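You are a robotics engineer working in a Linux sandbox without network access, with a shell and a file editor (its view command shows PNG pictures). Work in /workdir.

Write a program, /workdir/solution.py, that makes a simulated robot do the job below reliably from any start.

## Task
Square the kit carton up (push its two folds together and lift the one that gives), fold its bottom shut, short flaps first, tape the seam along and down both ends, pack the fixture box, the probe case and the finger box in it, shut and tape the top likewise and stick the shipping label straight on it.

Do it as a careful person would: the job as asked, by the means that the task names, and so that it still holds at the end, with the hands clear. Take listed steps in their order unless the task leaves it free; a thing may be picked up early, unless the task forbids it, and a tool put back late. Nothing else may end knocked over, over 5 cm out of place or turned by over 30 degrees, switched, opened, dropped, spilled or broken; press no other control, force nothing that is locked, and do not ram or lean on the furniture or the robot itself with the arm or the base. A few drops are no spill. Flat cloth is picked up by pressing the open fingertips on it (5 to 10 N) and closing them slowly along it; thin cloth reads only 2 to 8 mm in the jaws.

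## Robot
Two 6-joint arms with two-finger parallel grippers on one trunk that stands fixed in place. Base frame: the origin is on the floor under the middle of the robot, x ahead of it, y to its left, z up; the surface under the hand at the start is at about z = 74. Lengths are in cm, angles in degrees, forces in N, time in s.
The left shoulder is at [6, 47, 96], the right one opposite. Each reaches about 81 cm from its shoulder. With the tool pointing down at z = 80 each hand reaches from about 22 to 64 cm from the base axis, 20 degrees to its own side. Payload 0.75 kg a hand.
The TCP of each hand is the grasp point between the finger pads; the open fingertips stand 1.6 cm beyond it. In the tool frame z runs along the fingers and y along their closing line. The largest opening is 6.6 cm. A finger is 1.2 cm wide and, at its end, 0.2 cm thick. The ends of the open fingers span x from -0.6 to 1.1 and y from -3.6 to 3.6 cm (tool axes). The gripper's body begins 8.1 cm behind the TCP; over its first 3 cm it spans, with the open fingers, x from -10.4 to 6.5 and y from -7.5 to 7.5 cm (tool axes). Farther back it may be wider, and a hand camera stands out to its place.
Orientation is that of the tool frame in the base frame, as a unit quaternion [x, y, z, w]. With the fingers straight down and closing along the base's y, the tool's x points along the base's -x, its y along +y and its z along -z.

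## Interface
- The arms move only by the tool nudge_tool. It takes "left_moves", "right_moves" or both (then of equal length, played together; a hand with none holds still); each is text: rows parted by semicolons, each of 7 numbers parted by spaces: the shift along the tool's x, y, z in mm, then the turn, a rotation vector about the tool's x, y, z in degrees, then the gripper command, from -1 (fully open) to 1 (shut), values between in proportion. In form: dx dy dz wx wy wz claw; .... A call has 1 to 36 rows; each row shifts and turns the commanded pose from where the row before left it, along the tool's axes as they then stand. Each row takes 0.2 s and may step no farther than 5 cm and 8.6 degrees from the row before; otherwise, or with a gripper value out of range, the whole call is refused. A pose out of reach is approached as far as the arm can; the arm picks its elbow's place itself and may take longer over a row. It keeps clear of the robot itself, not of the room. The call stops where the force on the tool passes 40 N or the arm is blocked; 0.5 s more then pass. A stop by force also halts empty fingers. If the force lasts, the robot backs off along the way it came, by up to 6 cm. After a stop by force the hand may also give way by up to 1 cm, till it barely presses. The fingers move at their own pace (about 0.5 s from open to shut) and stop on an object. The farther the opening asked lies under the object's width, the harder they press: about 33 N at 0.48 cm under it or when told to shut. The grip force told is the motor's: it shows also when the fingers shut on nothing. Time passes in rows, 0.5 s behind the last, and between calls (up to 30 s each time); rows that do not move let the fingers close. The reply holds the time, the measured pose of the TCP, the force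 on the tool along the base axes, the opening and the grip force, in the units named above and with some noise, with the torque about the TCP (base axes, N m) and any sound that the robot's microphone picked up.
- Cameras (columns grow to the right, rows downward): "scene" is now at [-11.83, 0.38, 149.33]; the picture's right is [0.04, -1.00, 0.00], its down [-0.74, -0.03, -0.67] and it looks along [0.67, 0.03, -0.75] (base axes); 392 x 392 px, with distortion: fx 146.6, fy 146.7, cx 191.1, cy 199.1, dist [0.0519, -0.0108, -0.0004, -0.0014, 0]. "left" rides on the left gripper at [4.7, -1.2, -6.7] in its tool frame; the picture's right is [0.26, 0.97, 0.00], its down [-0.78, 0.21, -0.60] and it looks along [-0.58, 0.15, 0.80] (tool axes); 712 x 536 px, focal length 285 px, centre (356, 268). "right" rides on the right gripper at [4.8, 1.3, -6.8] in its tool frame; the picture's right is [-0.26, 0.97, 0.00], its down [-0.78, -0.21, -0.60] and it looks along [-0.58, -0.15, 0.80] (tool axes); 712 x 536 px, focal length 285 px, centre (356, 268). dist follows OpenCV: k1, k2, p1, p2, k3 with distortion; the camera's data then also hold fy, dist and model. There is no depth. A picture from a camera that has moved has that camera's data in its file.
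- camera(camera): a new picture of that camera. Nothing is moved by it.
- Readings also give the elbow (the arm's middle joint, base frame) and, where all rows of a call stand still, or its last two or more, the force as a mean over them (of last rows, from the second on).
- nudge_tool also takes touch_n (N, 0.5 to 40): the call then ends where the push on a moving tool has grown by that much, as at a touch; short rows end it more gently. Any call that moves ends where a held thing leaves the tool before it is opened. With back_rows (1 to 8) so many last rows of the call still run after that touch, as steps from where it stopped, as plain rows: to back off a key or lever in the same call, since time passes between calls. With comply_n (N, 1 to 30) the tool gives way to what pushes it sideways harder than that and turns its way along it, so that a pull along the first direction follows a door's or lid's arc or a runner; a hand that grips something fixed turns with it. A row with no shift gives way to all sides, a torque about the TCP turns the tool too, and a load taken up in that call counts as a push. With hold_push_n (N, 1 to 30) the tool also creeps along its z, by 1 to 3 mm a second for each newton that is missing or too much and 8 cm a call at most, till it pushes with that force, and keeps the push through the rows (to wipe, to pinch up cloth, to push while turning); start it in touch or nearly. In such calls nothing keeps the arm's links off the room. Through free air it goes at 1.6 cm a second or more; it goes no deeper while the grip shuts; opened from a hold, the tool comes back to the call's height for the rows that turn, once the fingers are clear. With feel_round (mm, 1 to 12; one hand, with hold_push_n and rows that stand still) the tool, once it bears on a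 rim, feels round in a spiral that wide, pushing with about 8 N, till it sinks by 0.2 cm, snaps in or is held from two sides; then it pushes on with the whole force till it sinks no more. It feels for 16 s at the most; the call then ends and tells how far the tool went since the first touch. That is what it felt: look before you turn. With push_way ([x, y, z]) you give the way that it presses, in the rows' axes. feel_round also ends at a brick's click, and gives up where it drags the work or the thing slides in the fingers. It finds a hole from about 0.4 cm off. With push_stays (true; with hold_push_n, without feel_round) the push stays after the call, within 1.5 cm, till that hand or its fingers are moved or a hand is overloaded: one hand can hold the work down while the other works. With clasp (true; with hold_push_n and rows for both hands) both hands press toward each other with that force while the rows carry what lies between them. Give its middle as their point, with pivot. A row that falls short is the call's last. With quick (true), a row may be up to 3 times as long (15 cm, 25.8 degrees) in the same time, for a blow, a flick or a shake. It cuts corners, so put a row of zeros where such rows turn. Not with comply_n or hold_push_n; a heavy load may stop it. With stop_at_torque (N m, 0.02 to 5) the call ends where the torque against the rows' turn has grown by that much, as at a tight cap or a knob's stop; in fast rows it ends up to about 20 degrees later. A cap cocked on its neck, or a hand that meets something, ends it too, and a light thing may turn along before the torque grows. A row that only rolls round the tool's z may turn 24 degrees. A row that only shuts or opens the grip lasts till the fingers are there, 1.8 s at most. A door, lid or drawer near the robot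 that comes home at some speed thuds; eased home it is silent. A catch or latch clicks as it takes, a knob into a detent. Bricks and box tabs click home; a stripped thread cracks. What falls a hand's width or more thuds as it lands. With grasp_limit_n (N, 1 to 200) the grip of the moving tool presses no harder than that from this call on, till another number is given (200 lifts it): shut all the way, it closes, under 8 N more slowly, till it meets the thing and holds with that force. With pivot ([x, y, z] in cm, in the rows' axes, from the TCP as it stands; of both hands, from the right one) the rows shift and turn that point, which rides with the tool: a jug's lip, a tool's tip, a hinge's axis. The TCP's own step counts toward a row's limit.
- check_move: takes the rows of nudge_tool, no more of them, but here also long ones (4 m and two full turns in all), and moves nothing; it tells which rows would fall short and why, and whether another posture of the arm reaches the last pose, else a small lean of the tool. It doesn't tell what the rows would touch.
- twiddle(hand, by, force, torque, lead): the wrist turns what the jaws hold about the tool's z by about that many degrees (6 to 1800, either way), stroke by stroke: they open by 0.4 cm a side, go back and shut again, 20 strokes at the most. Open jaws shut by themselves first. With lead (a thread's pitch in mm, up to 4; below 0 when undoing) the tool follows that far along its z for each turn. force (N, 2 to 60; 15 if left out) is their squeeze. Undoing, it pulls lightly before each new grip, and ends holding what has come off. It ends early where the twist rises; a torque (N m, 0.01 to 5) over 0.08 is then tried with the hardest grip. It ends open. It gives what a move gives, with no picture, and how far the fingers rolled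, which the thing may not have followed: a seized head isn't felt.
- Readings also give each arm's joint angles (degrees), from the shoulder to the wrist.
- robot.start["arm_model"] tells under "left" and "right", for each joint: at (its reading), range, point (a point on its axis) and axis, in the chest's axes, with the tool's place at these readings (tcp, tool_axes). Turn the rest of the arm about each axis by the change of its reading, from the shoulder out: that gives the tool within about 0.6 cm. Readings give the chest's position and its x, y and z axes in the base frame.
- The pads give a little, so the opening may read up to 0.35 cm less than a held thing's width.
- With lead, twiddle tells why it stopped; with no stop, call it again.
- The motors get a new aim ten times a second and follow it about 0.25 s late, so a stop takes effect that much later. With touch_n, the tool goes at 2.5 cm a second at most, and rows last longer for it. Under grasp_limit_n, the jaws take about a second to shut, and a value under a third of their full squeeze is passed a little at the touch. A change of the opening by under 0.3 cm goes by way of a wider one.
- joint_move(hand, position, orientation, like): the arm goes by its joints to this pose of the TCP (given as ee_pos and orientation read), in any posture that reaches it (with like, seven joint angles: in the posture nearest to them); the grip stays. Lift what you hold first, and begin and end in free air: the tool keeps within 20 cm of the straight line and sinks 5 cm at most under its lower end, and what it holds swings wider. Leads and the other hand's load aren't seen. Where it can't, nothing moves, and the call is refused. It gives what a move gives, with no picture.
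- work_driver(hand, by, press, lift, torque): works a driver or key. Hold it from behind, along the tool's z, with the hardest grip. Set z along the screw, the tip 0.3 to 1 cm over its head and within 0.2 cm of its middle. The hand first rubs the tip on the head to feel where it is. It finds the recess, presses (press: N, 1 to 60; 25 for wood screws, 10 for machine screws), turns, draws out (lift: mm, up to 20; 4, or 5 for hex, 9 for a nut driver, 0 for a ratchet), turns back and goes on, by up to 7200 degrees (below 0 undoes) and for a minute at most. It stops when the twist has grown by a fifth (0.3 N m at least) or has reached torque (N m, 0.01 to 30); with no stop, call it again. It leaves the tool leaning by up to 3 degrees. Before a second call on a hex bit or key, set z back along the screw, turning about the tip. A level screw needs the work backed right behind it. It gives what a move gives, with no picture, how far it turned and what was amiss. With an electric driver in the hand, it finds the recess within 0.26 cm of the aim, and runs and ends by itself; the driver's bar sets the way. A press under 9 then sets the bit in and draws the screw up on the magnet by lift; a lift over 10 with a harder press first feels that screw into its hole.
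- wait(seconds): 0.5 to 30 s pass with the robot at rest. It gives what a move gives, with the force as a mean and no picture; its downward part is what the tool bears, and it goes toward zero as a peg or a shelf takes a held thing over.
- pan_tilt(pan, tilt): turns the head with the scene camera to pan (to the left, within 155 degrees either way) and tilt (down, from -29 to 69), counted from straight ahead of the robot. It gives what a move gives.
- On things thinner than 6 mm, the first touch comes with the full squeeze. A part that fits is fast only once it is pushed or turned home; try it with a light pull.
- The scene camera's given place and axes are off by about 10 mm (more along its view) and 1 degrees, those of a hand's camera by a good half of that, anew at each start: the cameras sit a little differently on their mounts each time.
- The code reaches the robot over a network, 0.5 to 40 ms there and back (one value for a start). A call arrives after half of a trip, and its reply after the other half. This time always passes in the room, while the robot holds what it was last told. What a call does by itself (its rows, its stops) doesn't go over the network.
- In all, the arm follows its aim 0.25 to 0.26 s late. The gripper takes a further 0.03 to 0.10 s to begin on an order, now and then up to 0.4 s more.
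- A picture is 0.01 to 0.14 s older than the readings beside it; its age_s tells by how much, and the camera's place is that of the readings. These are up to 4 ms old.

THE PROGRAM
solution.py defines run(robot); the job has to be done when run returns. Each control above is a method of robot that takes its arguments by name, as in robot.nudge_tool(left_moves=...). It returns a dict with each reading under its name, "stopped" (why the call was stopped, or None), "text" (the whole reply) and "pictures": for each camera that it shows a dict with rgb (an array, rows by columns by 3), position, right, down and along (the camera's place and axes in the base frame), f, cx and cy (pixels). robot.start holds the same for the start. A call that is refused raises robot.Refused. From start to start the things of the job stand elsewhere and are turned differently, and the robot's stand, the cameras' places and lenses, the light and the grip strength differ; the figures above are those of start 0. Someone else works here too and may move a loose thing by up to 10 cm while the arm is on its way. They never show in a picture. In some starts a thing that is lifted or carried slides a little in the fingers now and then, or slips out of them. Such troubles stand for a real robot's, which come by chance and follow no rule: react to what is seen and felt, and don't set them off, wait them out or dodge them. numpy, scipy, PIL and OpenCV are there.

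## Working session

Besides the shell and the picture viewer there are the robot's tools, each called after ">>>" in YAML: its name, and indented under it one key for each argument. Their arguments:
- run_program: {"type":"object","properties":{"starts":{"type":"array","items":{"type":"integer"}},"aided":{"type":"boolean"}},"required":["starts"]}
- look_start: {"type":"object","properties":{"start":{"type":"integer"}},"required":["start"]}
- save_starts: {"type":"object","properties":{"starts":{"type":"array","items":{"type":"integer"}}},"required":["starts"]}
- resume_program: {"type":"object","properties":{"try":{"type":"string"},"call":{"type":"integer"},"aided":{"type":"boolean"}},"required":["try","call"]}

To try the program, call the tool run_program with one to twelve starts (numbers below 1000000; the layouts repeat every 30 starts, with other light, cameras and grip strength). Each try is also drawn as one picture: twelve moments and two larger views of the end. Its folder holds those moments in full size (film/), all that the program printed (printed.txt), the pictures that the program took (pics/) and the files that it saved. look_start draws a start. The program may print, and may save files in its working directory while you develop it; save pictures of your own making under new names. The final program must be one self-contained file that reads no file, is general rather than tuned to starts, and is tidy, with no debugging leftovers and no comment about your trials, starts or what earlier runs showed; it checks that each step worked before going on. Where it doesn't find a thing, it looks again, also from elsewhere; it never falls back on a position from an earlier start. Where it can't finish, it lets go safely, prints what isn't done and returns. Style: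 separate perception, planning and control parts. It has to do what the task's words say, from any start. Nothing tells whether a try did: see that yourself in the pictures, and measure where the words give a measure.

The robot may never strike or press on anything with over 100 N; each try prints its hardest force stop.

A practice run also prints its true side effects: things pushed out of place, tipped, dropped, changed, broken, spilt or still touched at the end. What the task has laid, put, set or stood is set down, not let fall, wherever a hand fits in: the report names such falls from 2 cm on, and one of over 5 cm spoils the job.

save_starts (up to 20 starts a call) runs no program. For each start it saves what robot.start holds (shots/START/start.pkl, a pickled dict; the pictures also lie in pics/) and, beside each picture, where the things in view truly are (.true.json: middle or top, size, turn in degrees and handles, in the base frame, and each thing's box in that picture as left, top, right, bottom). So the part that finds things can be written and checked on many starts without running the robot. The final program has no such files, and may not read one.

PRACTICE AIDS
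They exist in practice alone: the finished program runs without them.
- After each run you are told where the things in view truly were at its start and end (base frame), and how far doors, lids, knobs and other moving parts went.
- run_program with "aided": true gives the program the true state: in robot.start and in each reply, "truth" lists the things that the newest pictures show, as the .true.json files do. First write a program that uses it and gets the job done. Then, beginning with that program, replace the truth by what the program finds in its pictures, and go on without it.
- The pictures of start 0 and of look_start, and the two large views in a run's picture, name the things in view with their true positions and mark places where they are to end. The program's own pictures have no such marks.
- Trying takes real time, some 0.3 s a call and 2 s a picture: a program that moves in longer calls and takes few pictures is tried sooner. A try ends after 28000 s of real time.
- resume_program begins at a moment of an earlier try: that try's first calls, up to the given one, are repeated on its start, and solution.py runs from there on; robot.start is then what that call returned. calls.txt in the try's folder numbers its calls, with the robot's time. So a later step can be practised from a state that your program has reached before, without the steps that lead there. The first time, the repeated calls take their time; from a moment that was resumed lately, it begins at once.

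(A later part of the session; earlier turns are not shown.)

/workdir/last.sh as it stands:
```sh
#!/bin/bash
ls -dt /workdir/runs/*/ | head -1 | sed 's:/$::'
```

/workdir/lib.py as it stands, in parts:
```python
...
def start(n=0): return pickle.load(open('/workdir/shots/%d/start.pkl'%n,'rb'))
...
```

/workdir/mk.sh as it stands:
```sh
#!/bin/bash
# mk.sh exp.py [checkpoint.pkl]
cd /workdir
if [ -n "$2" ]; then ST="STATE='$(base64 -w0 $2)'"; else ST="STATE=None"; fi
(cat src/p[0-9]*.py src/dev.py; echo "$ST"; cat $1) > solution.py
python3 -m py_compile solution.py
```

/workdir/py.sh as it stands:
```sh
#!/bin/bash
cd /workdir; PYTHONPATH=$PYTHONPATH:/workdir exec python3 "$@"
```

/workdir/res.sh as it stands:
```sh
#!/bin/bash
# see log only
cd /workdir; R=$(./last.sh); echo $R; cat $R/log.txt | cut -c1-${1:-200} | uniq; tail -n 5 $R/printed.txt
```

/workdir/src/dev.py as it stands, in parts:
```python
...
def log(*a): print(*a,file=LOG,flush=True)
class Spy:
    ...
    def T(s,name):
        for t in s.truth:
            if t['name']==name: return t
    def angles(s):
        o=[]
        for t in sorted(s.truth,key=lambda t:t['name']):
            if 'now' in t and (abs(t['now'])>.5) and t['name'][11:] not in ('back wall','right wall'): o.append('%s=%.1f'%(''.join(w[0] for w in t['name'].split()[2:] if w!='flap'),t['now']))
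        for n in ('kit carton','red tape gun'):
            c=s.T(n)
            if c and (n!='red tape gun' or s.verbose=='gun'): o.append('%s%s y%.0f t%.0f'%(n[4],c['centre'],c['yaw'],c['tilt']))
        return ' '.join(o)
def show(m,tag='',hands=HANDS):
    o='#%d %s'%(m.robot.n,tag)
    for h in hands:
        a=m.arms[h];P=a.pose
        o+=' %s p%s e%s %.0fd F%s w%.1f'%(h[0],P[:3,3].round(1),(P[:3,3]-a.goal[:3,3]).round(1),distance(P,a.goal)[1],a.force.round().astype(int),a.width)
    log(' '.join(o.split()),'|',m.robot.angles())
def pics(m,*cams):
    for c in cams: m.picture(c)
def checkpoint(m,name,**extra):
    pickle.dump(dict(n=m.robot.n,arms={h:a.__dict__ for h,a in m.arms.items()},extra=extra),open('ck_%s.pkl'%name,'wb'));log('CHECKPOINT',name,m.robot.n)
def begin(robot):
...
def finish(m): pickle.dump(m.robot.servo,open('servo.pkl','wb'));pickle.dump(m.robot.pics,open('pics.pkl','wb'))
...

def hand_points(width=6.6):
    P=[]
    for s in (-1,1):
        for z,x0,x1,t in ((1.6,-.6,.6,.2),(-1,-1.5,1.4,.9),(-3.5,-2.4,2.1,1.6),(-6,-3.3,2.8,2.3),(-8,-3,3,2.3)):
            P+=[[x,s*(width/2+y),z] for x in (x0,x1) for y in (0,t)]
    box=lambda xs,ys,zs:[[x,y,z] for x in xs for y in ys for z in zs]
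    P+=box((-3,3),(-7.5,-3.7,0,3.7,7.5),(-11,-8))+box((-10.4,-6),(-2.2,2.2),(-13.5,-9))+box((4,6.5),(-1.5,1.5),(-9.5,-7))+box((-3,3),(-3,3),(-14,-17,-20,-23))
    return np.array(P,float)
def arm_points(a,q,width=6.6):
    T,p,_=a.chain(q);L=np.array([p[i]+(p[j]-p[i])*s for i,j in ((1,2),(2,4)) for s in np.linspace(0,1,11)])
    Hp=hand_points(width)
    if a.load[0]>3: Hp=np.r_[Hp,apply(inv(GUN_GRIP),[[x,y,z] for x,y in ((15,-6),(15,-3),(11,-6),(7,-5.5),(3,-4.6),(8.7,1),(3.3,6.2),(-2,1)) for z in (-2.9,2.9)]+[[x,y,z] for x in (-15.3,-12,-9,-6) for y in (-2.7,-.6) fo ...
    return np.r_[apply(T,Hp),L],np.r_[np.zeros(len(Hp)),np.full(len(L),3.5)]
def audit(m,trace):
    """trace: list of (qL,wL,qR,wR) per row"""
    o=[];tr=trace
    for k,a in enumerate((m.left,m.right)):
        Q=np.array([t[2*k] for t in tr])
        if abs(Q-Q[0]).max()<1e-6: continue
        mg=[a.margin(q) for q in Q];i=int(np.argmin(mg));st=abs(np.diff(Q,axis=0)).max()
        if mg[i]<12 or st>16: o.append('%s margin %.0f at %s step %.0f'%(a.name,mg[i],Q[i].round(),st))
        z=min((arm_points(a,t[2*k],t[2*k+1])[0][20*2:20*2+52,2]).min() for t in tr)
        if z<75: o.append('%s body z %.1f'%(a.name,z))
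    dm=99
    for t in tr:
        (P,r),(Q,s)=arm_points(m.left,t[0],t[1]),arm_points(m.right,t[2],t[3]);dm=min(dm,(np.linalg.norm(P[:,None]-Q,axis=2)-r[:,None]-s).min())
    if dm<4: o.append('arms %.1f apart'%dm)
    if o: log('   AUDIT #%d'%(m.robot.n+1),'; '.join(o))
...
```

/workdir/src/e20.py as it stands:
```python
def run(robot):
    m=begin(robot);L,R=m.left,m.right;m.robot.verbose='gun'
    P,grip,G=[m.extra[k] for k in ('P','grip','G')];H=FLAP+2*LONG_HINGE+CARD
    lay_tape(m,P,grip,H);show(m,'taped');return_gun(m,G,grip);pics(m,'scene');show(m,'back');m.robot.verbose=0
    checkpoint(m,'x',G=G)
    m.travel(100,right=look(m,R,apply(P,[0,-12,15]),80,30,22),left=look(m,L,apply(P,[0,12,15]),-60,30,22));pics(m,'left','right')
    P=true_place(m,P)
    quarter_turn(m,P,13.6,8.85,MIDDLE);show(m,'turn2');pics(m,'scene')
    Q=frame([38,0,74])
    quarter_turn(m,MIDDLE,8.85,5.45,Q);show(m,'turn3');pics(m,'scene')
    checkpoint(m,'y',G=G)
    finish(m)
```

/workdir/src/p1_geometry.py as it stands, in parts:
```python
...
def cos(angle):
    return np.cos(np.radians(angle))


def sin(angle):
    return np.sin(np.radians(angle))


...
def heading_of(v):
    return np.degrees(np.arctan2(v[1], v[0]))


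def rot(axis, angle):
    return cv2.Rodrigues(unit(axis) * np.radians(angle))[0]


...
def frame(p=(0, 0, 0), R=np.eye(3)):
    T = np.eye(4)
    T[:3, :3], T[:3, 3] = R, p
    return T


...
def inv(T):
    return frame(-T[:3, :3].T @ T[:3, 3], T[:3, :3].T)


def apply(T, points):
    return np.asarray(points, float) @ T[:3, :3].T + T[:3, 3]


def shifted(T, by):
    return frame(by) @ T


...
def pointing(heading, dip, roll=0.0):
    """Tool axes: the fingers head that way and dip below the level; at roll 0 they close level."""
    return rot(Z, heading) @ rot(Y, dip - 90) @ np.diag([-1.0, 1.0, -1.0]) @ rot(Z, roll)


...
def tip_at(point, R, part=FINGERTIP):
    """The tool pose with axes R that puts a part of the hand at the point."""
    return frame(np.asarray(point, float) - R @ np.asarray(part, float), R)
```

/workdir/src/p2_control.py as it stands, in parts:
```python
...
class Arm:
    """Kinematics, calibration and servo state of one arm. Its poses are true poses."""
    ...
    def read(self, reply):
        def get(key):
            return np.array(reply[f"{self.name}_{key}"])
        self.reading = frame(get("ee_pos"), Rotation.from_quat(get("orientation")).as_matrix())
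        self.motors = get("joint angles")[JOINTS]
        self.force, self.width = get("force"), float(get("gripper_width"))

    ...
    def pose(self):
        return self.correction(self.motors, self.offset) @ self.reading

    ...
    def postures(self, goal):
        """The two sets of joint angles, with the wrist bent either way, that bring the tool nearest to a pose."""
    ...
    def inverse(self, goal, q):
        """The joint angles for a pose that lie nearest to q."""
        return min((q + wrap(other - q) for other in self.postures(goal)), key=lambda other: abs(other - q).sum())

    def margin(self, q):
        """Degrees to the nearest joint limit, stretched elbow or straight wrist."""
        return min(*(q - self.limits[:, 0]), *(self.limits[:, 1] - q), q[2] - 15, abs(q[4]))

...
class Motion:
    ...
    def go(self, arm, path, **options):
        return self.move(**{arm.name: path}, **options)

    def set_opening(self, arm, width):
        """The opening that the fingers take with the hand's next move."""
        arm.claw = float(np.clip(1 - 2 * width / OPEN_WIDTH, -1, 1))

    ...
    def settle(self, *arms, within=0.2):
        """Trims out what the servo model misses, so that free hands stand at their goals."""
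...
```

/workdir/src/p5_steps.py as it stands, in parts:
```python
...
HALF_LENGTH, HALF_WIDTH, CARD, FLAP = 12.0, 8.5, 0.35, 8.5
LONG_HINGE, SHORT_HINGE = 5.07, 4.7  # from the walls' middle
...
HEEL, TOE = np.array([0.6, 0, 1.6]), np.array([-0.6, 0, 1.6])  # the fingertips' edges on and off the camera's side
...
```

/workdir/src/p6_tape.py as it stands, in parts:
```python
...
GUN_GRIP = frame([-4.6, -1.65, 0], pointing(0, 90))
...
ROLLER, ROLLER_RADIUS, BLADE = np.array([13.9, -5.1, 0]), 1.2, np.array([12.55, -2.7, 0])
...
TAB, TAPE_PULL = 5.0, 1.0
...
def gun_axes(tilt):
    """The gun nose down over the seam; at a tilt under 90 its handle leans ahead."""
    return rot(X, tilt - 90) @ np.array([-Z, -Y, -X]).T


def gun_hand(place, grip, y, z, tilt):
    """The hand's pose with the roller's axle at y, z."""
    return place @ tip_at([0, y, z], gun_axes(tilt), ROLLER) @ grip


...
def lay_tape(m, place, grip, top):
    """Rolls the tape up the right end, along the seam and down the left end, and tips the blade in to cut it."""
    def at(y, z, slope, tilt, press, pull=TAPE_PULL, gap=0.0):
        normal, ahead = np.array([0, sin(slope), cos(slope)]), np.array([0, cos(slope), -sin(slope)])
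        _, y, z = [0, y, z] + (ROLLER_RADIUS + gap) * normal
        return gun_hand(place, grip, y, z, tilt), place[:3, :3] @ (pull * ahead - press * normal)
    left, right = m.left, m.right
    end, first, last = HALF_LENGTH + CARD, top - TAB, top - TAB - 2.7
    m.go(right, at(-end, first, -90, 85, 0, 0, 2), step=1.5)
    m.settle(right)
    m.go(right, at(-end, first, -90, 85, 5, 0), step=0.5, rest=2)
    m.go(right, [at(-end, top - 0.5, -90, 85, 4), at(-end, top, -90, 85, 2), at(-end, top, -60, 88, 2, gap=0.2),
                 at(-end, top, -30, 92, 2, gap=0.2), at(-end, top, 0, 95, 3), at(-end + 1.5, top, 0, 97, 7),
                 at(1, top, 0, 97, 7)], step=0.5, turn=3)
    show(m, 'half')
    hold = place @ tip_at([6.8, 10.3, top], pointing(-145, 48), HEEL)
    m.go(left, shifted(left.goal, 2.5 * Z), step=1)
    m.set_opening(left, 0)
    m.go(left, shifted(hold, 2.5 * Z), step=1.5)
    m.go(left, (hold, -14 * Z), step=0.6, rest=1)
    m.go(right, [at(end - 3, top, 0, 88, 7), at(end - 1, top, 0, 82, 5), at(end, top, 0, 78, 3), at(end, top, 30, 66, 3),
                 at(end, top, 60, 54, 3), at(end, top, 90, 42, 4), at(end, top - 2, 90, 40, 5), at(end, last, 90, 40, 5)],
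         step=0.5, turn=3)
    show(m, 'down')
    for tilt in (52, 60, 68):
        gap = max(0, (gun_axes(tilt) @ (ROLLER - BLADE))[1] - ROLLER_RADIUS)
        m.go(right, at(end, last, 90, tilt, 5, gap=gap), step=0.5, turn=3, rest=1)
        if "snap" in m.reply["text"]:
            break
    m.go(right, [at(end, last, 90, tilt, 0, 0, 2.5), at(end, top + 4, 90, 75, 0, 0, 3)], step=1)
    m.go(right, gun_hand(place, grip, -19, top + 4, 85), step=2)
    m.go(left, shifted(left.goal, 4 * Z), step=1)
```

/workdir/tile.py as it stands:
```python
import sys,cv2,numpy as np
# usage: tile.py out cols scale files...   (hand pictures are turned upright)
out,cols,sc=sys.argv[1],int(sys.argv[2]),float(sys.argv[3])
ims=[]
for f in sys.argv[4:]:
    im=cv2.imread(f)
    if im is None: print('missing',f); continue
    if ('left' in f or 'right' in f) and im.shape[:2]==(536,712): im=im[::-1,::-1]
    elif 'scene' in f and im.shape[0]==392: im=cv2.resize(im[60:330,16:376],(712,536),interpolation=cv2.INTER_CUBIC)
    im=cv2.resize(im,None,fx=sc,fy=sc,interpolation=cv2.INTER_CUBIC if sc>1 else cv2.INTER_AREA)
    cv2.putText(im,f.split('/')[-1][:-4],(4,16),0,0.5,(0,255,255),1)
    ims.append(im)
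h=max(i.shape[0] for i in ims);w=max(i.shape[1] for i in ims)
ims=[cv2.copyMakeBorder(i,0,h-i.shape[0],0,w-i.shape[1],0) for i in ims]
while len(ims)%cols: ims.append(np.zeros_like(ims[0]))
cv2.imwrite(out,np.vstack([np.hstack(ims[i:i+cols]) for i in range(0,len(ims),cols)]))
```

```bash
cd /workdir; cat > /tmp/g4.py <<'E'
from lib import *
s=open('src/dev.py').read();exec(s[s.index('def hand_points'):s.index('def audit')])
st=start(0);R=Arm('right',st);L=Arm('left',st);R.load[0]=3.3
P=frame([42.4,-7.7,74],rot(Z,20))
for H in (19,10.85):
 for x,y,hd,dip,roll in ((6.8,10.3,-145,48,0),(6.8,10.3,-155,45,0),(6.8,8,-150,55,0),(6.8,4,-150,55,0),(6.8,10.3,-145,48,30),(6.8,10.3,-145,48,-30),(6.8,10.3,-145,48,90),(6.8,10.3,-145,48,-90),(6.8,10.3,-150,35,0),(6.8,10.3,-150,60,0)):
  l=P@tip_at([x,y,H],pointing(hd,dip,roll),HEEL);ql=max(L.postures(l),key=L.margin);A,r=arm_points(L,ql,0);best=(99,)
  q=min(R.postures(gun_hand(P,GUN_GRIP,-15,H,85)),key=lambda q:q[3])
  for w in [(y_,H+1.2,t) for y_,t in ((0,97),(3,94),(6,91),(9,88),(11,82),(12.3,78),(13,66),(13.4,54))]+[(13.5,H-d,40) for d in (0,2,4,6,7.7)]+[(14,H-7.7,t) for t in (50,60)]+[(16,H-d,65) for d in (7,3,0,-4)]:
    q=R.inverse(gun_hand(P,GUN_GRIP,*w),q);B,s_=arm_points(R,q,2.2);D=np.linalg.norm(A[:,None]-B,axis=2)-r[:,None]-s_;i,j=np.unravel_index(D.argmin(),D.shape)
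    if D.min()<best[0]: best=(D.min().round(1),np.round(w,1),i,apply(inv(P),A[i]).round(1),j,apply(inv(P),B[j]).round(1))
  print(H,x,y,hd,dip,roll,'mg %.0f'%L.margin(ql),*best)
E
./py.sh /tmp/g4.py
```

```text
19 6.8 10.3 -145 48 0 mg 20 0.7 [13.5 17.  40. ] 105 [ 4.  37.6 36.6] 108 [ 1.5 34.3 37.6]
19 6.8 10.3 -155 45 0 mg -4 1.7 [13.5 11.3 40. ] 105 [ 6.1 35.3 29.6] 108 [ 1.5 34.3 31.9]
19 6.8 8 -150 55 0 mg -4 -0.9 [13.5 11.3 40. ] 105 [ 3.9 34.2 30.9] 108 [ 1.5 34.3 31.9]
19 6.8 4 -150 55 0 mg -4 -1.3 [13.5 11.3 40. ] 105 [ 2.9 33.4 30.5] 108 [ 1.5 34.3 31.9]
19 6.8 10.3 -145 48 30 mg 21 0.7 [16 16 65] 61 [ 3.2 16.8 32.5] 106 [ 2.9 17.2 33. ]
19 6.8 10.3 -145 48 -30 mg 19 0.6 [13.5 15.  40. ] 105 [ 4.2 37.4 36.1] 108 [ 1.5 34.3 35.6]
19 6.8 10.3 -145 48 90 mg 17 1.0 [13.5 17.  40. ] 106 [ 5.7 35.8 36.9] 108 [ 1.5 34.3 37.6]
19 6.8 10.3 -145 48 -90 mg 18 0.7 [13.5 15.  40. ] 105 [ 4.5 37.3 35.6] 108 [ 1.5 34.3 35.6]
19 6.8 10.3 -150 35 0 mg 13 2.4 [13.5 13.  40. ] 105 [ 6.5 37.4 33. ] 108 [ 1.5 34.3 33.6]
19 6.8 10.3 -150 60 0 mg 15 -1.8 [13.5 15.  40. ] 105 [ 2.8 35.5 35.4] 108 [ 1.5 34.3 35.6]
10.85 6.8 10.3 -145 48 0 mg 16 0.9 [13.5 10.8 40. ] 105 [ 4.4 37.  33.4] 108 [ 1.5 34.3 31.5]
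10.85 6.8 10.3 -155 45 0 mg 7 1.0 [13.5  8.8 40. ] 104 [ 4.1 38.  29.7] 108 [ 1.5 34.3 29.5]
10.85 6.8 8 -150 55 0 mg 6 -1.1 [13.5  8.8 40. ] 104 [ 2.3 36.5 29.5] 108 [ 1.5 34.3 29.5]
10.85 6.8 4 -150 55 0 mg -4 -2.5 [13.5  4.8 40. ] 104 [ 1.8 35.3 25.6] 108 [ 1.5 34.3 25.5]
10.85 6.8 10.3 -145 48 30 mg 17 0.7 [16.   7.8 65. ] 61 [ 3.2 16.8 24.4] 106 [ 2.9 17.2 24.8]
10.85 6.8 10.3 -145 48 -30 mg 15 0.8 [13.5 10.8 40. ] 105 [ 4.6 36.8 33.1] 108 [ 1.5 34.3 31.5]
10.85 6.8 10.3 -145 48 90 mg 18 1.4 [13.5 10.8 40. ] 105 [ 4.4 37.4 33.8] 108 [ 1.5 34.3 31.5]
10.85 6.8 10.3 -145 48 -90 mg 14 0.8 [13.5 10.8 40. ] 105 [ 4.9 36.7 32.5] 108 [ 1.5 34.3 31.5]
10.85 6.8 10.3 -150 35 0 mg 8 2.5 [13.5  8.8 40. ] 105 [ 6.9 36.9 29.5] 108 [ 1.5 34.3 29.5]
10.85 6.8 10.3 -150 60 0 mg 15 -0.9 [13.5 10.8 40. ] 105 [ 2.8 35.4 33.5] 108 [ 1.5 34.3 31.5]
```

```bash
cd /workdir; sed -i 's/for x,y,hd,dip,roll in .*/for x,y,hd,dip,roll in ((6.8,10.5,-143,38,0),(6.8,10.5,-140,30,0),(6.8,10.5,-135,30,0),(6.8,10.5,-145,33,0),(6.8,10.5,-140,25,0)):/' /tmp/g4.py; ./py.sh /tmp/g4.py
```

```text
19 6.8 10.5 -143 38 0 mg 21 2.3 [13.5 15.  40. ] 105 [ 5.  38.8 36.4] 108 [ 1.5 34.3 35.6]
19 6.8 10.5 -140 30 0 mg 22 3.3 [13.  20.2 66. ] 1 [ 6.2 10.3 20. ] 94 [ 2.9 10.6 20. ]
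19 6.8 10.5 -135 30 0 mg 26 3.2 [13.5 17.  40. ] 106 [ 6.6 38.5 36.7] 108 [ 1.5 34.3 37.6]
19 6.8 10.5 -145 33 0 mg 19 2.8 [13.5 15.  40. ] 105 [ 6.  38.7 35.1] 108 [ 1.5 34.3 35.6]
19 6.8 10.5 -140 25 0 mg 21 3.4 [13.  20.2 66. ] 1 [ 6.3 10.3 20.1] 94 [ 2.9 10.6 20. ]
10.85 6.8 10.5 -143 38 0 mg 16 2.2 [13.5 10.8 40. ] 105 [ 5.7 38.  32.7] 108 [ 1.5 34.3 31.5]
10.85 6.8 10.5 -140 30 0 mg 15 3.2 [13.5 10.8 40. ] 105 [ 6.5 38.8 32. ] 108 [ 1.5 34.3 31.5]
10.85 6.8 10.5 -135 30 0 mg 19 3.3 [16.   7.8 65. ] 41 [ 6.1 20.4 18.8] 100 [ 2.9 20.2 17.9]
10.85 6.8 10.5 -145 33 0 mg 13 2.8 [13.5 10.8 40. ] 105 [ 6.7 37.9 31.1] 108 [ 1.5 34.3 31.5]
10.85 6.8 10.5 -140 25 0 mg 14 3.4 [13. 12. 66.] 1 [ 6.3 10.3 11.9] 94 [ 2.9 10.6 11.9]
```

```bash
cd /workdir; sed -i 's/\[6.8, 10.3, top\], pointing(-145, 48)/[6.8, 10.5, top], pointing(-137, 32)/' src/p6_tape.py; ./mk.sh src/e20.py runs/041_start0/ck_t.pkl; python3 dry.py 0 | tail -32
```

```text
   AUDIT #94 arms 3.9 apart
   AUDIT #95 arms 3.1 apart
   AUDIT #96 arms 3.1 apart
   AUDIT #97 arms 3.6 apart
   AUDIT #100 arms 3.8 apart
   AUDIT #111 left margin 13 at [  46.  -13.  136.  103.   13. -110.] step 17
   AUDIT #114 left margin 13 at [  46.  -12.  137.  107.   13. -114.] step 21
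```

>>> resume_program:
  try: "041_start0"
  call: 86
  aided: true

```text
start 0: the program ran to its end; ended at 287 s after 49 calls; force stops 0; side effects: none; picture: runs/043_start0/film.png
truly, at the start (base frame, cm): kit carton middle [48.0, 3.5, 74.2], turned -90.0 degrees; fixture box middle [37.5, 27.2, 76.2], turned -162.0 degrees; kit carton inside top [43.5, 3.5, 82.8], turned -90.0 degrees; probe case middle [48.6, 27.9, 75.4], turned -80.0 degrees; finger box middle [35.8, -29.9, 75.7], turned -81.0 degrees; shipping label middle [60.7, 31.7, 81.5], turned -107.0 degrees; kit carton back bottom flap middle [38.6, -13.5, 75.2], turned to 0.0 degrees (shut 90.0, open 0.0); kit carton back wall middle [48.0, -13.5, 75.2], turned to 178.0 degrees (shut 90.0, open 0.0); kit carton front bottom flap middle [38.6, 3.5, 74.2], turned to 0.0 degrees (shut 90.0, open 0.0); kit carton left bottom flap middle [39.0, 7.0, 74.9], turned to 0.0 degrees (shut 90.0, open 0.0); kit carton left wall middle [48.0, 7.0, 74.9], turned to 2.0 degrees (shut 90.0, open 0.0); kit carton back top flap middle [57.4, -13.5, 75.2], turned to 0.0 degrees (shut 90.0, open 0.0); label feeder middle [63.2, 30.9, 77.7], turned -107.0 degrees; kit carton left top flap middle [57.0, 7.0, 74.9], turned to 0.0 degrees (shut 90.0, open 0.0); kit carton front top flap middle [57.4, 3.5, 74.2], turned to 0.0 degrees (shut 90.0, open 0.0); red tape gun middle [51.6, -42.4, 76.9], turned 26.0 degrees
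truly, at the end (base frame, cm): kit carton middle [46.7, 0.4, 79.3], turned -90.0 degrees; fixture box middle [37.0, 29.1, 76.2], turned -169.0 degrees; probe case middle [48.6, 27.9, 75.4], turned -80.0 degrees; finger box middle [35.8, -29.9, 75.7], turned -81.0 degrees; shipping label middle [60.7, 31.7, 81.5], turned -107.0 degrees; kit carton left wall middle [38.1, 12.4, 79.3], turned to 88.0 degrees (shut 90.0, open 0.0); kit carton right wall middle [37.9, -12.0, 79.3], turned to 88.0 degrees (shut 90.0, open 0.0); kit carton left top flap middle [38.2, 12.3, 88.3], turned to 0.8 degrees (shut 90.0, open 0.0); kit carton right top flap middle [38.0, -12.0, 88.3], turned to 0.1 degrees (shut 90.0, open 0.0); kit carton left bottom flap middle [38.2, 8.0, 74.6], turned to 89.7 degrees (shut 90.0, open 0.0); kit carton right bottom flap middle [37.8, -7.7, 74.6], turned to 89.7 degrees (shut 90.0, open 0.0); kit carton front bottom flap middle [42.4, 0.4, 74.2], turned to 89.6 degrees (shut 90.0, open 0.0); kit carton back bottom flap middle [33.7, -0.1, 74.2], turned to 89.6 degrees (shut 90.0, open 0.0); kit carton back wall middle [29.4, 0.0, 79.3], turned to 92.0 degrees (shut 90.0, open 0.0); kit carton front top flap middle [46.9, 0.4, 88.6], turned to -1.2 degrees (shut 90.0, open 0.0); kit carton back top flap middle [29.5, 0.0, 88.7], turned to 1.1 degrees (shut 90.0, open 0.0)
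truly, parts that move: kit carton back bottom flap turns from 90 (shut) to 0 (open) degrees: 0 at the start, -3.2 to 90.3 on the way, 89.6 at the end; kit carton back wall turns from 90 (shut) to 0 (open) degrees: 178 at the start, 87.9 to 178 on the way, 92 at the end; kit carton front bottom flap turns from 90 (shut) to 0 (open) degrees: 0 at the start, -1.4 to 90.3 on the way, 89.6 at the end; kit carton left bottom flap turns from 90 (shut) to 0 (open) degrees: 0 at the start, 0 to 172 on the way, 89.7 at the end; kit carton left wall turns from 90 (shut) to 0 (open) degrees: 2 at the start, 2 to 92.1 on the way, 88 at the end; kit carton back top flap turns from 90 (shut) to 0 (open) degrees: 0 at the start, -1 to 2.1 on the way, 1.1 at the end; kit carton left top flap turns from 90 (shut) to 0 (open) degrees: 0 at the start, 0 to 0.8 on the way, 0.8 at the end; kit carton front top flap turns from 90 (shut) to 0 (open) degrees: 0 at the start, -3.6 to 0.7 on the way, -1.2 at the end
```

```bash
cd /workdir; ./res.sh 260 | sed 's/bb=90.[0-9] //; s/fb=90.[0-9] //; s/lw=87.7 //'; python3 tile.py v/a.png 3 0.8 $(ls $(./last.sh)/pics/*.png | tail -6)
```

```text
/workdir/runs/043_start0
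   #89 ! heard: rip, rip, rip
#90 half l p[39. 1.3 94.5] e[ 0.2 0.8 -0.1] 1d F[-2 7 28] w6.6 r p[ 46.8 -16. 109.4] e[ 2.9 -3.8 -2.3] 8d F[ 0 -21 -5] w3.0 | bt=-0.8 lb=92.4 rb=92.4 c[34.2, -10.4, 87.6] y-70 t90 t[47.8, -19.2, 106.1] y-71 t91
   AUDIT #94 arms 3.9 apart
   AUDIT #95 arms 3.1 apart
   AUDIT #96 arms 3.1 apart
#96 down l p[45.8 5.4 94.3] e[ 0.1 0.1 -0.1] 1d F[ 0 -1 22] w0.0 r p[ 35.3 15.1 102.1] e[ 1.6 -0.8 2.5] 5d F[0 4 8] w2.6 | lb=92.4 rb=92.4 c[27.1, 7.8, 87.6] y-64 t90 t[37.3, 10.2, 102.2] y-63 t96
   AUDIT #97 arms 3.6 apart
   #97 ! heard: snap
   AUDIT #98 arms 3.6 apart
#100 taped l p[46.1 5.7 97.9] e[ 0.3 0.4 -0.5] 1d F[ 0 0 -4] w0.0 r p[ 49.7 -27.6 115.2] e[ 0.2 -0.1 -0.1] 0d F[ 5 5 -4] w2.2 | bt=1.4 fb=89.9 lb=92.3 rb=92.4 c[27.3, 8.0, 87.6] y-64 t90 t[51.1, -29.3, 109.4] y-12 t96
#106 back l p[46.1 5.7 98.7] e[0.3 0.3 0.3] 1d F[ 5 -3 -1] w0.0 r p[ 48.9 -45.8 85. ] e[ 0.3 -0.2 -0. ] 0d F[ 0 0 -3] w4.5 | bt=1.4 fb=89.9 lb=92.3 rb=92.4 c[27.3, 8.0, 87.6] y-64 t90 t[54.2, -41.6, 76.9] y28 t0
CHECKPOINT x 106
   AUDIT #109 left margin 13 at [  46.  -13.  136.  103.   13. -110.] step 17
   AUDIT #114 left margin 13 at [  46.  -12.  137.  107.   13. -114.] step 21
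   AUDIT #118 left margin 8 at [ 56.  -2. 170.  19. -56. -54.] step 16
   AUDIT #123 left margin 8 at [ 56.  -2. 170.  19. -56. -54.] step 1
#125 turn2 l p[46.2 11.4 83.7] e[-0.3 0.4 -0.6] 1d F[ 8 -4 -4] w6.6 r p[ 46.4 -23.1 84.1] e[-0.1 -0.1 -0.2] 1d F[ 8 1 -4] w6.6 | ft=-1.3 lb=90.3 lt=0.8 lw=87.8 rb=90.3 c[44.9, -5.8, 91.5] y-89 t180
#134 turn3 l p[39.3 17.3 80.6] e[-0.2 0.3 -0.3] 1d F[ 5 -3 -5] w6.6 r p[ 39.4 -17.1 80.8] e[-0.1 -0.1 -0.1] 0d F[ 6 3 -4] w6.6 | bb=89.6 fb=89.6 ft=-1.2 lb=89.7 lt=0.8 lw=88.0 rb=89.7 c[46.7, 0.4, 79.3] y-90 t90
CHECKPOINT y 135
```

View /workdir/v/a.png

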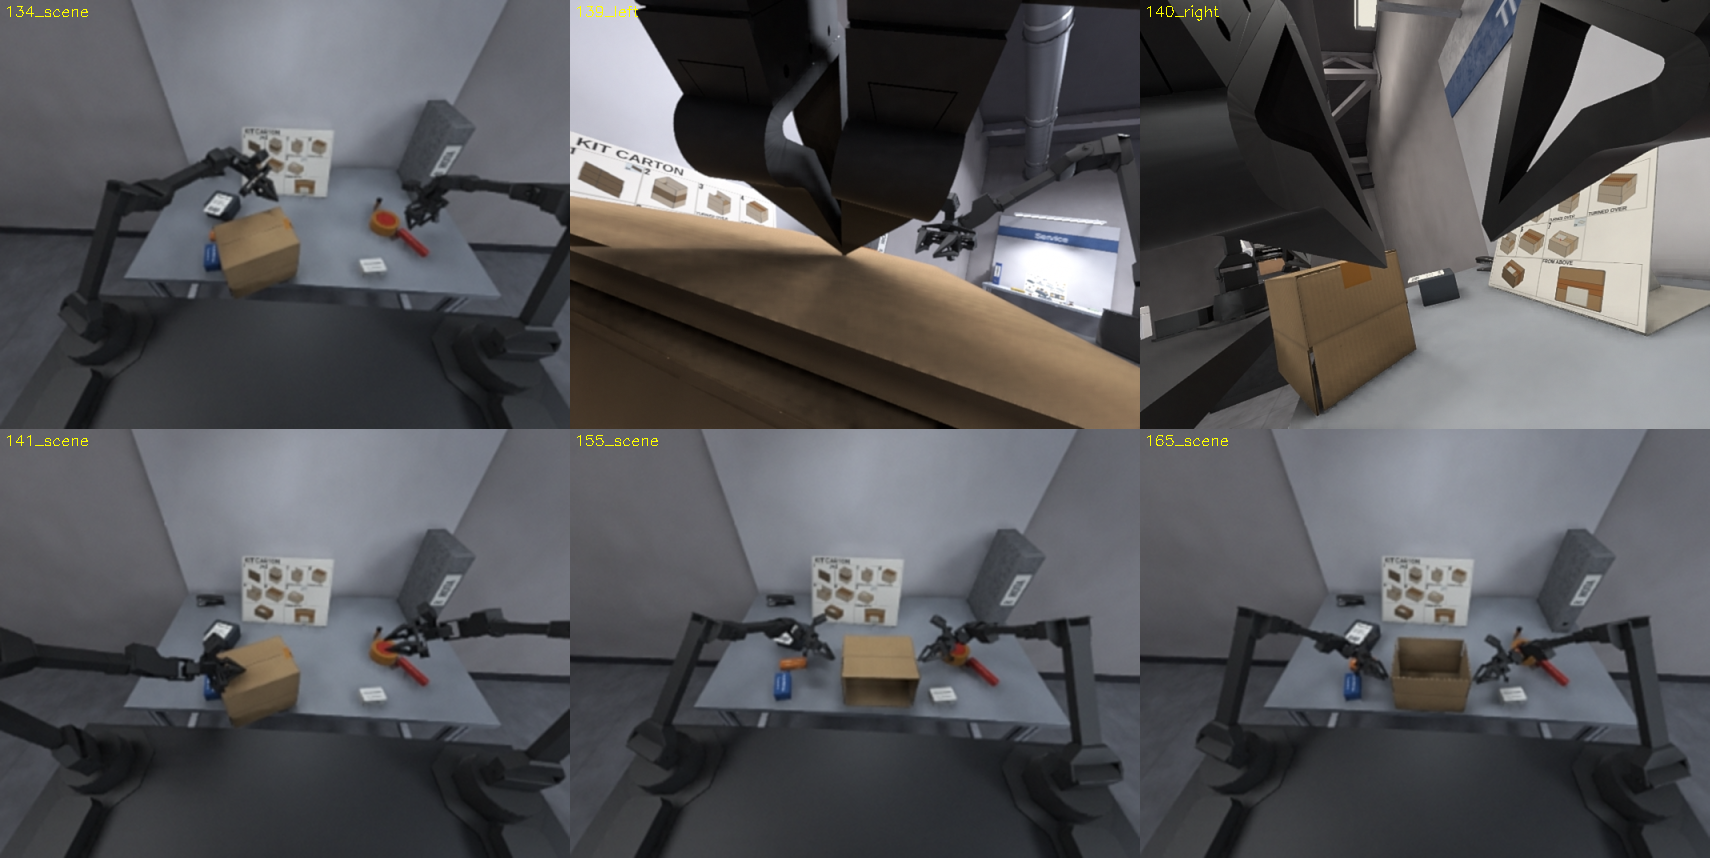

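```bash
cd /workdir; python3 - <<'E'
s=open('src/p6_tape.py').read()
i=s.index("    end, first, last =");j=s.index("    show(m, 'half')")
s=s[:i]+'''    end, first, last = HALF_LENGTH + CARD, top - TAB - 0.5, top - TAB - 2.7
    m.go(right, at(-end, first, -90, 85, 0, 0, 2), step=1.5)
    m.settle(right)
    m.go(right, at(-end, first, -90, 85, 5, 0), step=0.5, rest=2)
    show(m, 'wall', ['right'])
    m.go(right, [at(-end, top - 2, -90, 85, 4), at(-end, top - 1.2, -90, 86, 1), at(-end, top, -90, 88, 0, gap=0.6),
                 at(-end, top + ROLLER_RADIUS + 0.6, -90, 92, 0, gap=0.2)], step=0.5, turn=3)
    show(m, 'above', ['right'])
    m.go(right, at(-end + 0.8, top, 0, 95, 0, gap=0.6), step=0.5, turn=3)
    show(m, 'over', ['right'])
    m.go(right, [at(-end + 1, top, 0, 95, 6), at(1, top, 0, 97, 7)], step=0.5, turn=3)
'''+s[j:]
i=s.index("    m.go(right, [at(end - 3");j=s.index("    show(m, 'down')")
s=s[:i]+'''    m.go(right, [at(end - 3, top, 0, 88, 7), at(end - 1.5, top, 0, 84, 5), at(end, top, 0, 80, 1), at(end + 2, top, 0, 70, 0)],
         step=0.5, turn=3)
    show(m, 'beyond', ['right'])
    m.go(right, [at(end, top - 1.2, 90, 42, 0, gap=0.8), at(end, top - 1.5, 90, 40, 5), at(end, last, 90, 40, 5)], step=0.5, turn=3)
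'''+s[j:]
open('src/p6_tape.py','w').write(s)
E
sed -i 's/m.travel(100,right=look.*/m.travel(104,right=look(m,R,apply(P,[0,-12,17]),80,60,24),left=look(m,L,apply(P,[0,12,17]),-60,60,24));pics(m,"left","right")/' src/e20.py
./mk.sh src/e20.py runs/041_start0/ck_t.pkl; python3 dry.py 0 | tail -32
```

```text
   AUDIT #95 arms 3.9 apart
   AUDIT #96 arms 3.9 apart
   AUDIT #97 arms 3.1 apart
   AUDIT #98 arms 3.6 apart
   AUDIT #101 arms 3.8 apart
```

>>> resume_program:
  try: "041_start0"
  call: 86
  aided: true

```text
start 0: the program ran to its end; ended at 287 s after 48 calls; force stops 0; side effects: none; picture: runs/044_start0/film.png
truly, at the start (base frame, cm): kit carton middle [48.0, 3.5, 74.2], turned -90.0 degrees; fixture box middle [37.5, 27.2, 76.2], turned -162.0 degrees; kit carton inside top [43.5, 3.5, 82.8], turned -90.0 degrees; probe case middle [48.6, 27.9, 75.4], turned -80.0 degrees; finger box middle [35.8, -29.9, 75.7], turned -81.0 degrees; shipping label middle [60.7, 31.7, 81.5], turned -107.0 degrees; kit carton back bottom flap middle [38.6, -13.5, 75.2], turned to 0.0 degrees (shut 90.0, open 0.0); kit carton back wall middle [48.0, -13.5, 75.2], turned to 178.0 degrees (shut 90.0, open 0.0); kit carton front bottom flap middle [38.6, 3.5, 74.2], turned to 0.0 degrees (shut 90.0, open 0.0); kit carton left bottom flap middle [39.0, 7.0, 74.9], turned to 0.0 degrees (shut 90.0, open 0.0); kit carton left wall middle [48.0, 7.0, 74.9], turned to 2.0 degrees (shut 90.0, open 0.0); kit carton back top flap middle [57.4, -13.5, 75.2], turned to 0.0 degrees (shut 90.0, open 0.0); label feeder middle [63.2, 30.9, 77.7], turned -107.0 degrees; kit carton left top flap middle [57.0, 7.0, 74.9], turned to 0.0 degrees (shut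 90.0, open 0.0); kit carton front top flap middle [57.4, 3.5, 74.2], turned to 0.0 degrees (shut 90.0, open 0.0); red tape gun middle [51.6, -42.4, 76.9], turned 26.0 degrees
truly, at the end (base frame, cm): kit carton middle [32.9, -0.2, 87.6], turned -89.0 degrees; fixture box middle [37.5, 27.2, 76.2], turned -162.0 degrees; kit carton inside top [41.6, 0.0, 92.1], turned -89.0 degrees; probe case middle [48.6, 27.9, 75.4], turned -80.0 degrees; finger box middle [35.8, -29.9, 75.7], turned -81.0 degrees; shipping label middle [60.7, 31.7, 81.5], turned -107.0 degrees; kit carton right top flap middle [41.9, -12.3, 78.7], turned to 1.5 degrees (shut 90.0, open 0.0); kit carton left top flap middle [41.3, 11.8, 78.7], turned to 1.4 degrees (shut 90.0, open 0.0); kit carton left wall middle [41.3, 11.9, 87.6], turned to 87.7 degrees (shut 90.0, open 0.0); kit carton right wall middle [42.0, -12.5, 87.6], turned to 87.7 degrees (shut 90.0, open 0.0); kit carton right bottom flap middle [42.0, -8.1, 92.2], turned to 91.3 degrees (shut 90.0, open 0.0); kit carton left bottom flap middle [41.3, 7.6, 92.2], turned to 91.1 degrees (shut 90.0, open 0.0); kit carton front top flap middle [33.1, -0.2, 78.3], turned to 1.4 degrees (shut 90.0, open 0.0); kit carton back top flap middle [50.3, -0.4, 78.3], turned to 0.4 degrees (shut 90.0, open 0.0); kit carton front bottom flap middle [37.3, -0.1, 92.7], turned to 90.2 degrees (shut 90.0, open 0.0); kit carton back wall middle [50.3, -0.4, 87.6], turned to 92.3 degrees (shut 90.0, open 0.0)
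truly, parts that move: kit carton back bottom flap turns from 90 (shut) to 0 (open) degrees: 0 at the start, 0 to 90.4 on the way, 90.2 at the end; kit carton back wall turns from 90 (shut) to 0 (open) degrees: 178 at the start, 92.2 to 178 on the way, 92.3 at the end; kit carton front bottom flap turns from 90 (shut) to 0 (open) degrees: 0 at the start, 0 to 90.3 on the way, 90.2 at the end; kit carton left bottom flap turns from 90 (shut) to 0 (open) degrees: 0 at the start, 0 to 92.4 on the way, 91.1 at the end; kit carton left wall turns from 90 (shut) to 0 (open) degrees: 2 at the start, 2 to 87.8 on the way, 87.7 at the end; kit carton back top flap turns from 90 (shut) to 0 (open) degrees: 0 at the start, 0 to 2.5 on the way, 0.4 at the end; kit carton left top flap turns from 90 (shut) to 0 (open) degrees: 0 at the start, 0 to 2.6 on the way, 1.4 at the end; kit carton front top flap turns from 90 (shut) to 0 (open) degrees: 0 at the start, 0 to 2.1 on the way, 1.4 at the end
```

```bash
cd /workdir; ./res.sh 260 | sed 's/bb=90.[0-9] //; s/fb=90.[0-9] //; s/lw=87.7 //' | grep -v AUDIT; python3 tile.py v/a.png 3 0.8 $(ls $(./last.sh)/pics/*.png | tail -6)
```

```text
/workdir/runs/044_start0
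#88 wall r p[ 47.6 -22.2 105.9] e[0. 0.1 0.1] 0d F[-2 -8 -3] w2.2 | lb=92.4 rb=92.4 c[34.1, -10.4, 87.6] y-70 t90 t[48.4, -24.1, 102.0] y-75 t89
   #89 ! heard: rip
#89 above r p[ 48.4 -24.5 113.1] e[0. 0.1 0.3] 1d F[ 0 1 -9] w2.2 | lb=92.4 rb=92.4 c[34.1, -10.4, 87.6] y-70 t90 t[49.1, -25.9, 108.9] y110 t90
#90 over r p[ 47.9 -23.2 112.6] e[-0.1 0.2 0.1] 0d F[-4 -4 -4] w2.2 | lb=92.4 rb=92.4 c[34.1, -10.4, 87.6] y-70 t90 t[48.5, -24.4, 108.3] y114 t90
   #91 ! heard: rip, rip, rip, rip
#91 half l p[39. 1.3 94.5] e[ 0.2 0.8 -0.1] 1d F[ 0 5 25] w6.6 r p[ 44. -12.1 111.6] e[ 0.1 0.1 -0.1] 1d F[-2 -5 3] w2.2 | ft=0.7 lb=92.4 rb=92.4 c[34.1, -10.5, 87.6] y-70 t90 t[44.4, -13.2, 107.4] y116 t89
   #95 ! heard: rip, rip, rip, rip, rip
#96 beyond r p[ 36.4 8.6 113. ] e[-0. 0.1 0.6] 1d F[ -1 -10 -6] w2.2 | ft=1.1 lb=92.4 rb=92.4 c[34.0, -10.5, 87.7] y-70 t90 t[37.3, 5.8, 109.8] y-68 t90
#97 down l p[45.9 5.5 94.3] e[ 0.1 0.2 -0.1] 1d F[ 0 -1 22] w0.0 r p[34.3 15.5 99.9] e[ 0.6 -0.3 0.3] 1d F[-2 7 -2] w2.2 | ft=1.1 lb=92.4 rb=92.4 c[34.0, -10.5, 87.6] y-70 t90 t[35.5, 11.6, 98.5] y-70 t91
   #102 ! heard: snap
#103 taped l p[45.9 5.7 98. ] e[ 0.1 0.3 -0.4] 1d F[ 0 1 -4] w0.0 r p[ 49.5 -27.7 115.2] e[ 0.1 -0.2 -0.1] 0d F[ 6 4 -4] w2.1 | ft=1.0 lb=92.3 rb=92.4 c[34.1, -10.5, 87.6] y-70 t90 t[50.3, -29.4, 111.1] y-88 t89
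#109 back l p[46.1 5.6 98.6] e[0.3 0.3 0.2] 0d F[ 3 -1 0] w0.0 r p[ 48.8 -45.9 85.1] e[ 0.2 -0.3 0.1] 0d F[ 0 1 -5] w4.5 | lb=92.3 rb=92.4 c[34.1, -10.5, 87.6] y-70 t90 t[52.2, -42.4, 76.9] y26 t0
CHECKPOINT x 109
#125 turn2 l p[46.3 10.8 84.1] e[-0.2 -0.2 -0.2] 0d F[ 9 -4 -4] w6.6 r p[ 46.3 -23. 84.2] e[-0.1 -0. -0.1] 1d F[ 8 2 -4] w6.6 | ft=0.6 lb=91.2 rb=91.3 c[37.7, -6.3, 87.6] y-87 t90
#133 turn3 l p[39.4 16.9 80.7] e[-0.1 -0.1 -0.2] 0d F[ 6 -2 -5] w6.6 r p[ 39.4 -17.1 80.8] e[-0. -0.1 -0.1] 0d F[ 5 3 -4] w6.6 | ft=1.4 lb=91.1 lt=1.4 rb=91.3 rt=1.5 c[32.9, -0.2, 87.6] y-89 t90
CHECKPOINT y 134
```

View /workdir/v/a.png

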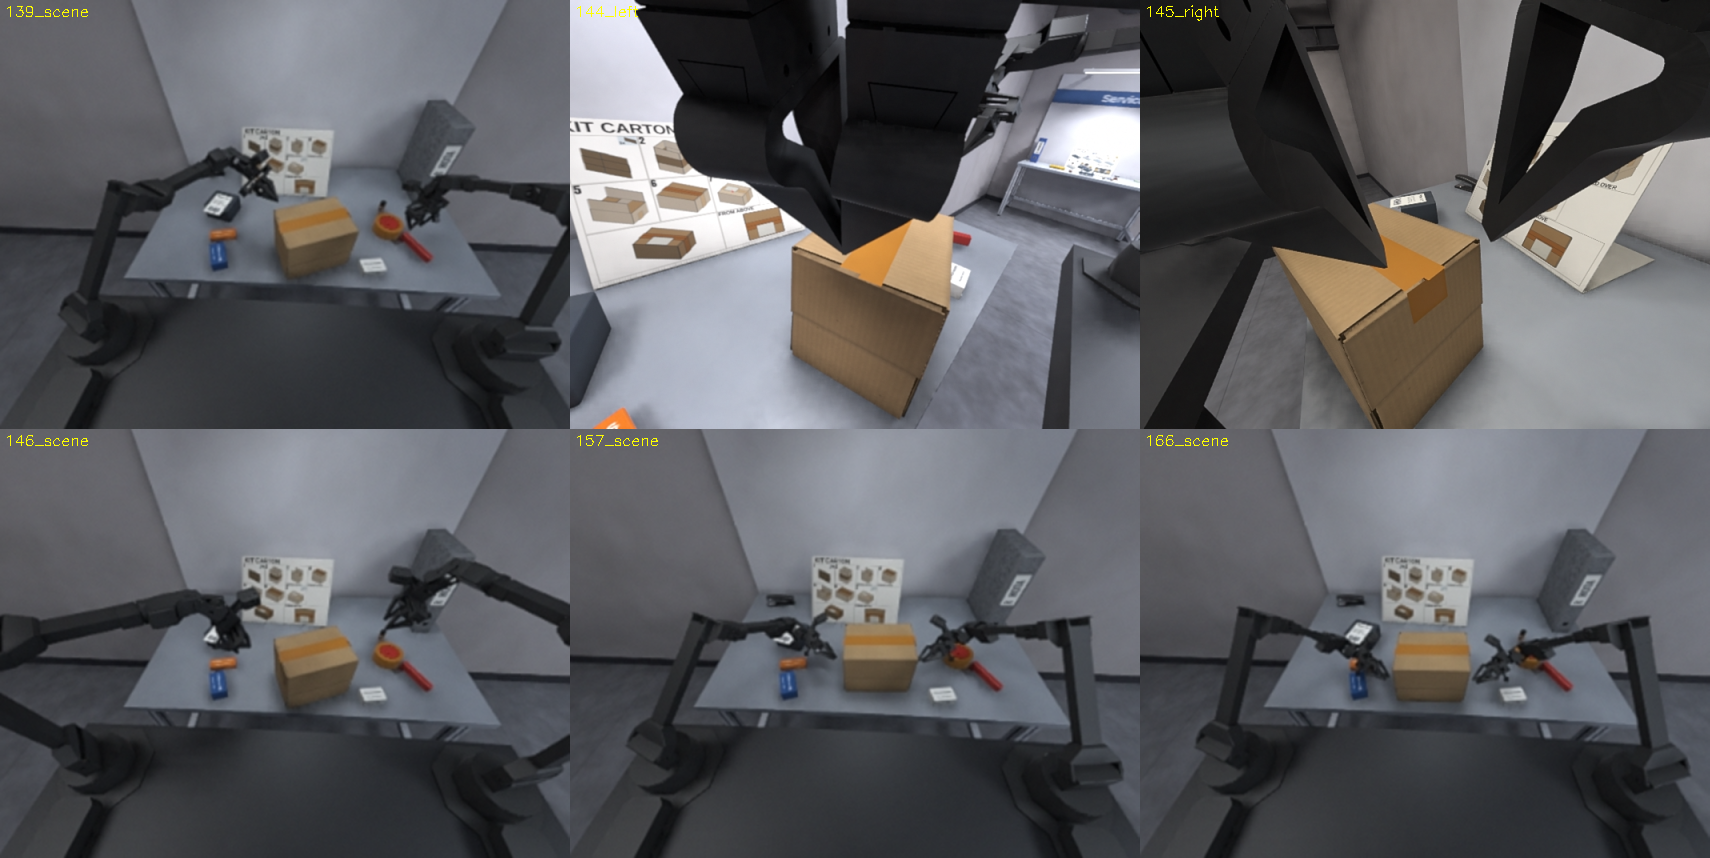

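```bash
cd /workdir; cat > src/e21.py <<'E'
def run(robot):
    m=begin(robot);L,R=m.left,m.right;m.robot.verbose='gun'
    P,grip,G=[m.extra[k] for k in ('P','grip','G')];top=FLAP+2*LONG_HINGE+CARD;end=12.35
    def at(y, z, slope, tilt, press, pull=TAPE_PULL, gap=0.0,x=0):
        normal, ahead = np.array([0, sin(slope), cos(slope)]), np.array([0, cos(slope), -sin(slope)])
        _, y, z = [0, y, z] + (ROLLER_RADIUS + gap) * normal
        return gun_hand(P@frame([x,0,0]), grip, y, z, tilt), P[:3, :3] @ (pull * ahead - press * normal)
    def st(tag):
        g=inv(P)@R.pose@inv(grip);log('#%d'%m.robot.n,tag,'roller',(apply(g,ROLLER)-[0,end,top]).round(1),'tau %.0f'%(heading_of(-g[1:3,0])),'F',(P[:3,:3].T@R.force).round(),'w',R.width,m.robot.angles().split('t[')[-1])
    m.go(R,at(1,top,0,97,7))
    hold=P@tip_at([6.8,10.5,top],pointing(-137,32),HEEL)
    m.go(L,shifted(L.goal,2.5*Z),step=1);m.set_opening(L,0)
    m.go(L,shifted(hold,2.5*Z),step=1.5);m.go(L,(hold,-14*Z),step=.6,rest=1)
    m.go(R,at(end - 3, top, 0, 88, 7),step=.5);checkpoint(m,'v',grip=grip,P=P,G=G)
    for i,w in enumerate([at(end - 1.5, top, 0, 84, 5), at(end, top, 0, 80, 1), at(end + 2, top, 0, 70, 0),at(end, top - 1.2, 90, 42, 0, gap=0.8), at(end, top - 1.5, 90, 40, 5),at(end, top-3, 90, 40, 5), at(end, top-5, 90, 40, 5), at(end, top-6.5, 90, 40, 5)]):
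        m.go(R,w,step=.5,turn=3);st('w%d'%i)
        if i in (2,4,7): pics(m,'left')
    for tilt in (44,48,52,56,60):
        gap = max(0, (gun_axes(tilt) @ (ROLLER - BLADE))[1] - ROLLER_RADIUS)
        m.go(R, at(end, top-6.5, 90, tilt, 5, gap=gap), step=0.5, turn=3, rest=1);st('cut%d'%tilt)
        if "snap" in m.reply["text"]: break
    m.go(R,at(end,top-6.5,90,tilt,0,0,3),step=1);pics(m,'left')
    finish(m)
E
./mk.sh src/e21.py runs/041_start0/ck_u.pkl
```

```text
(no output)
```

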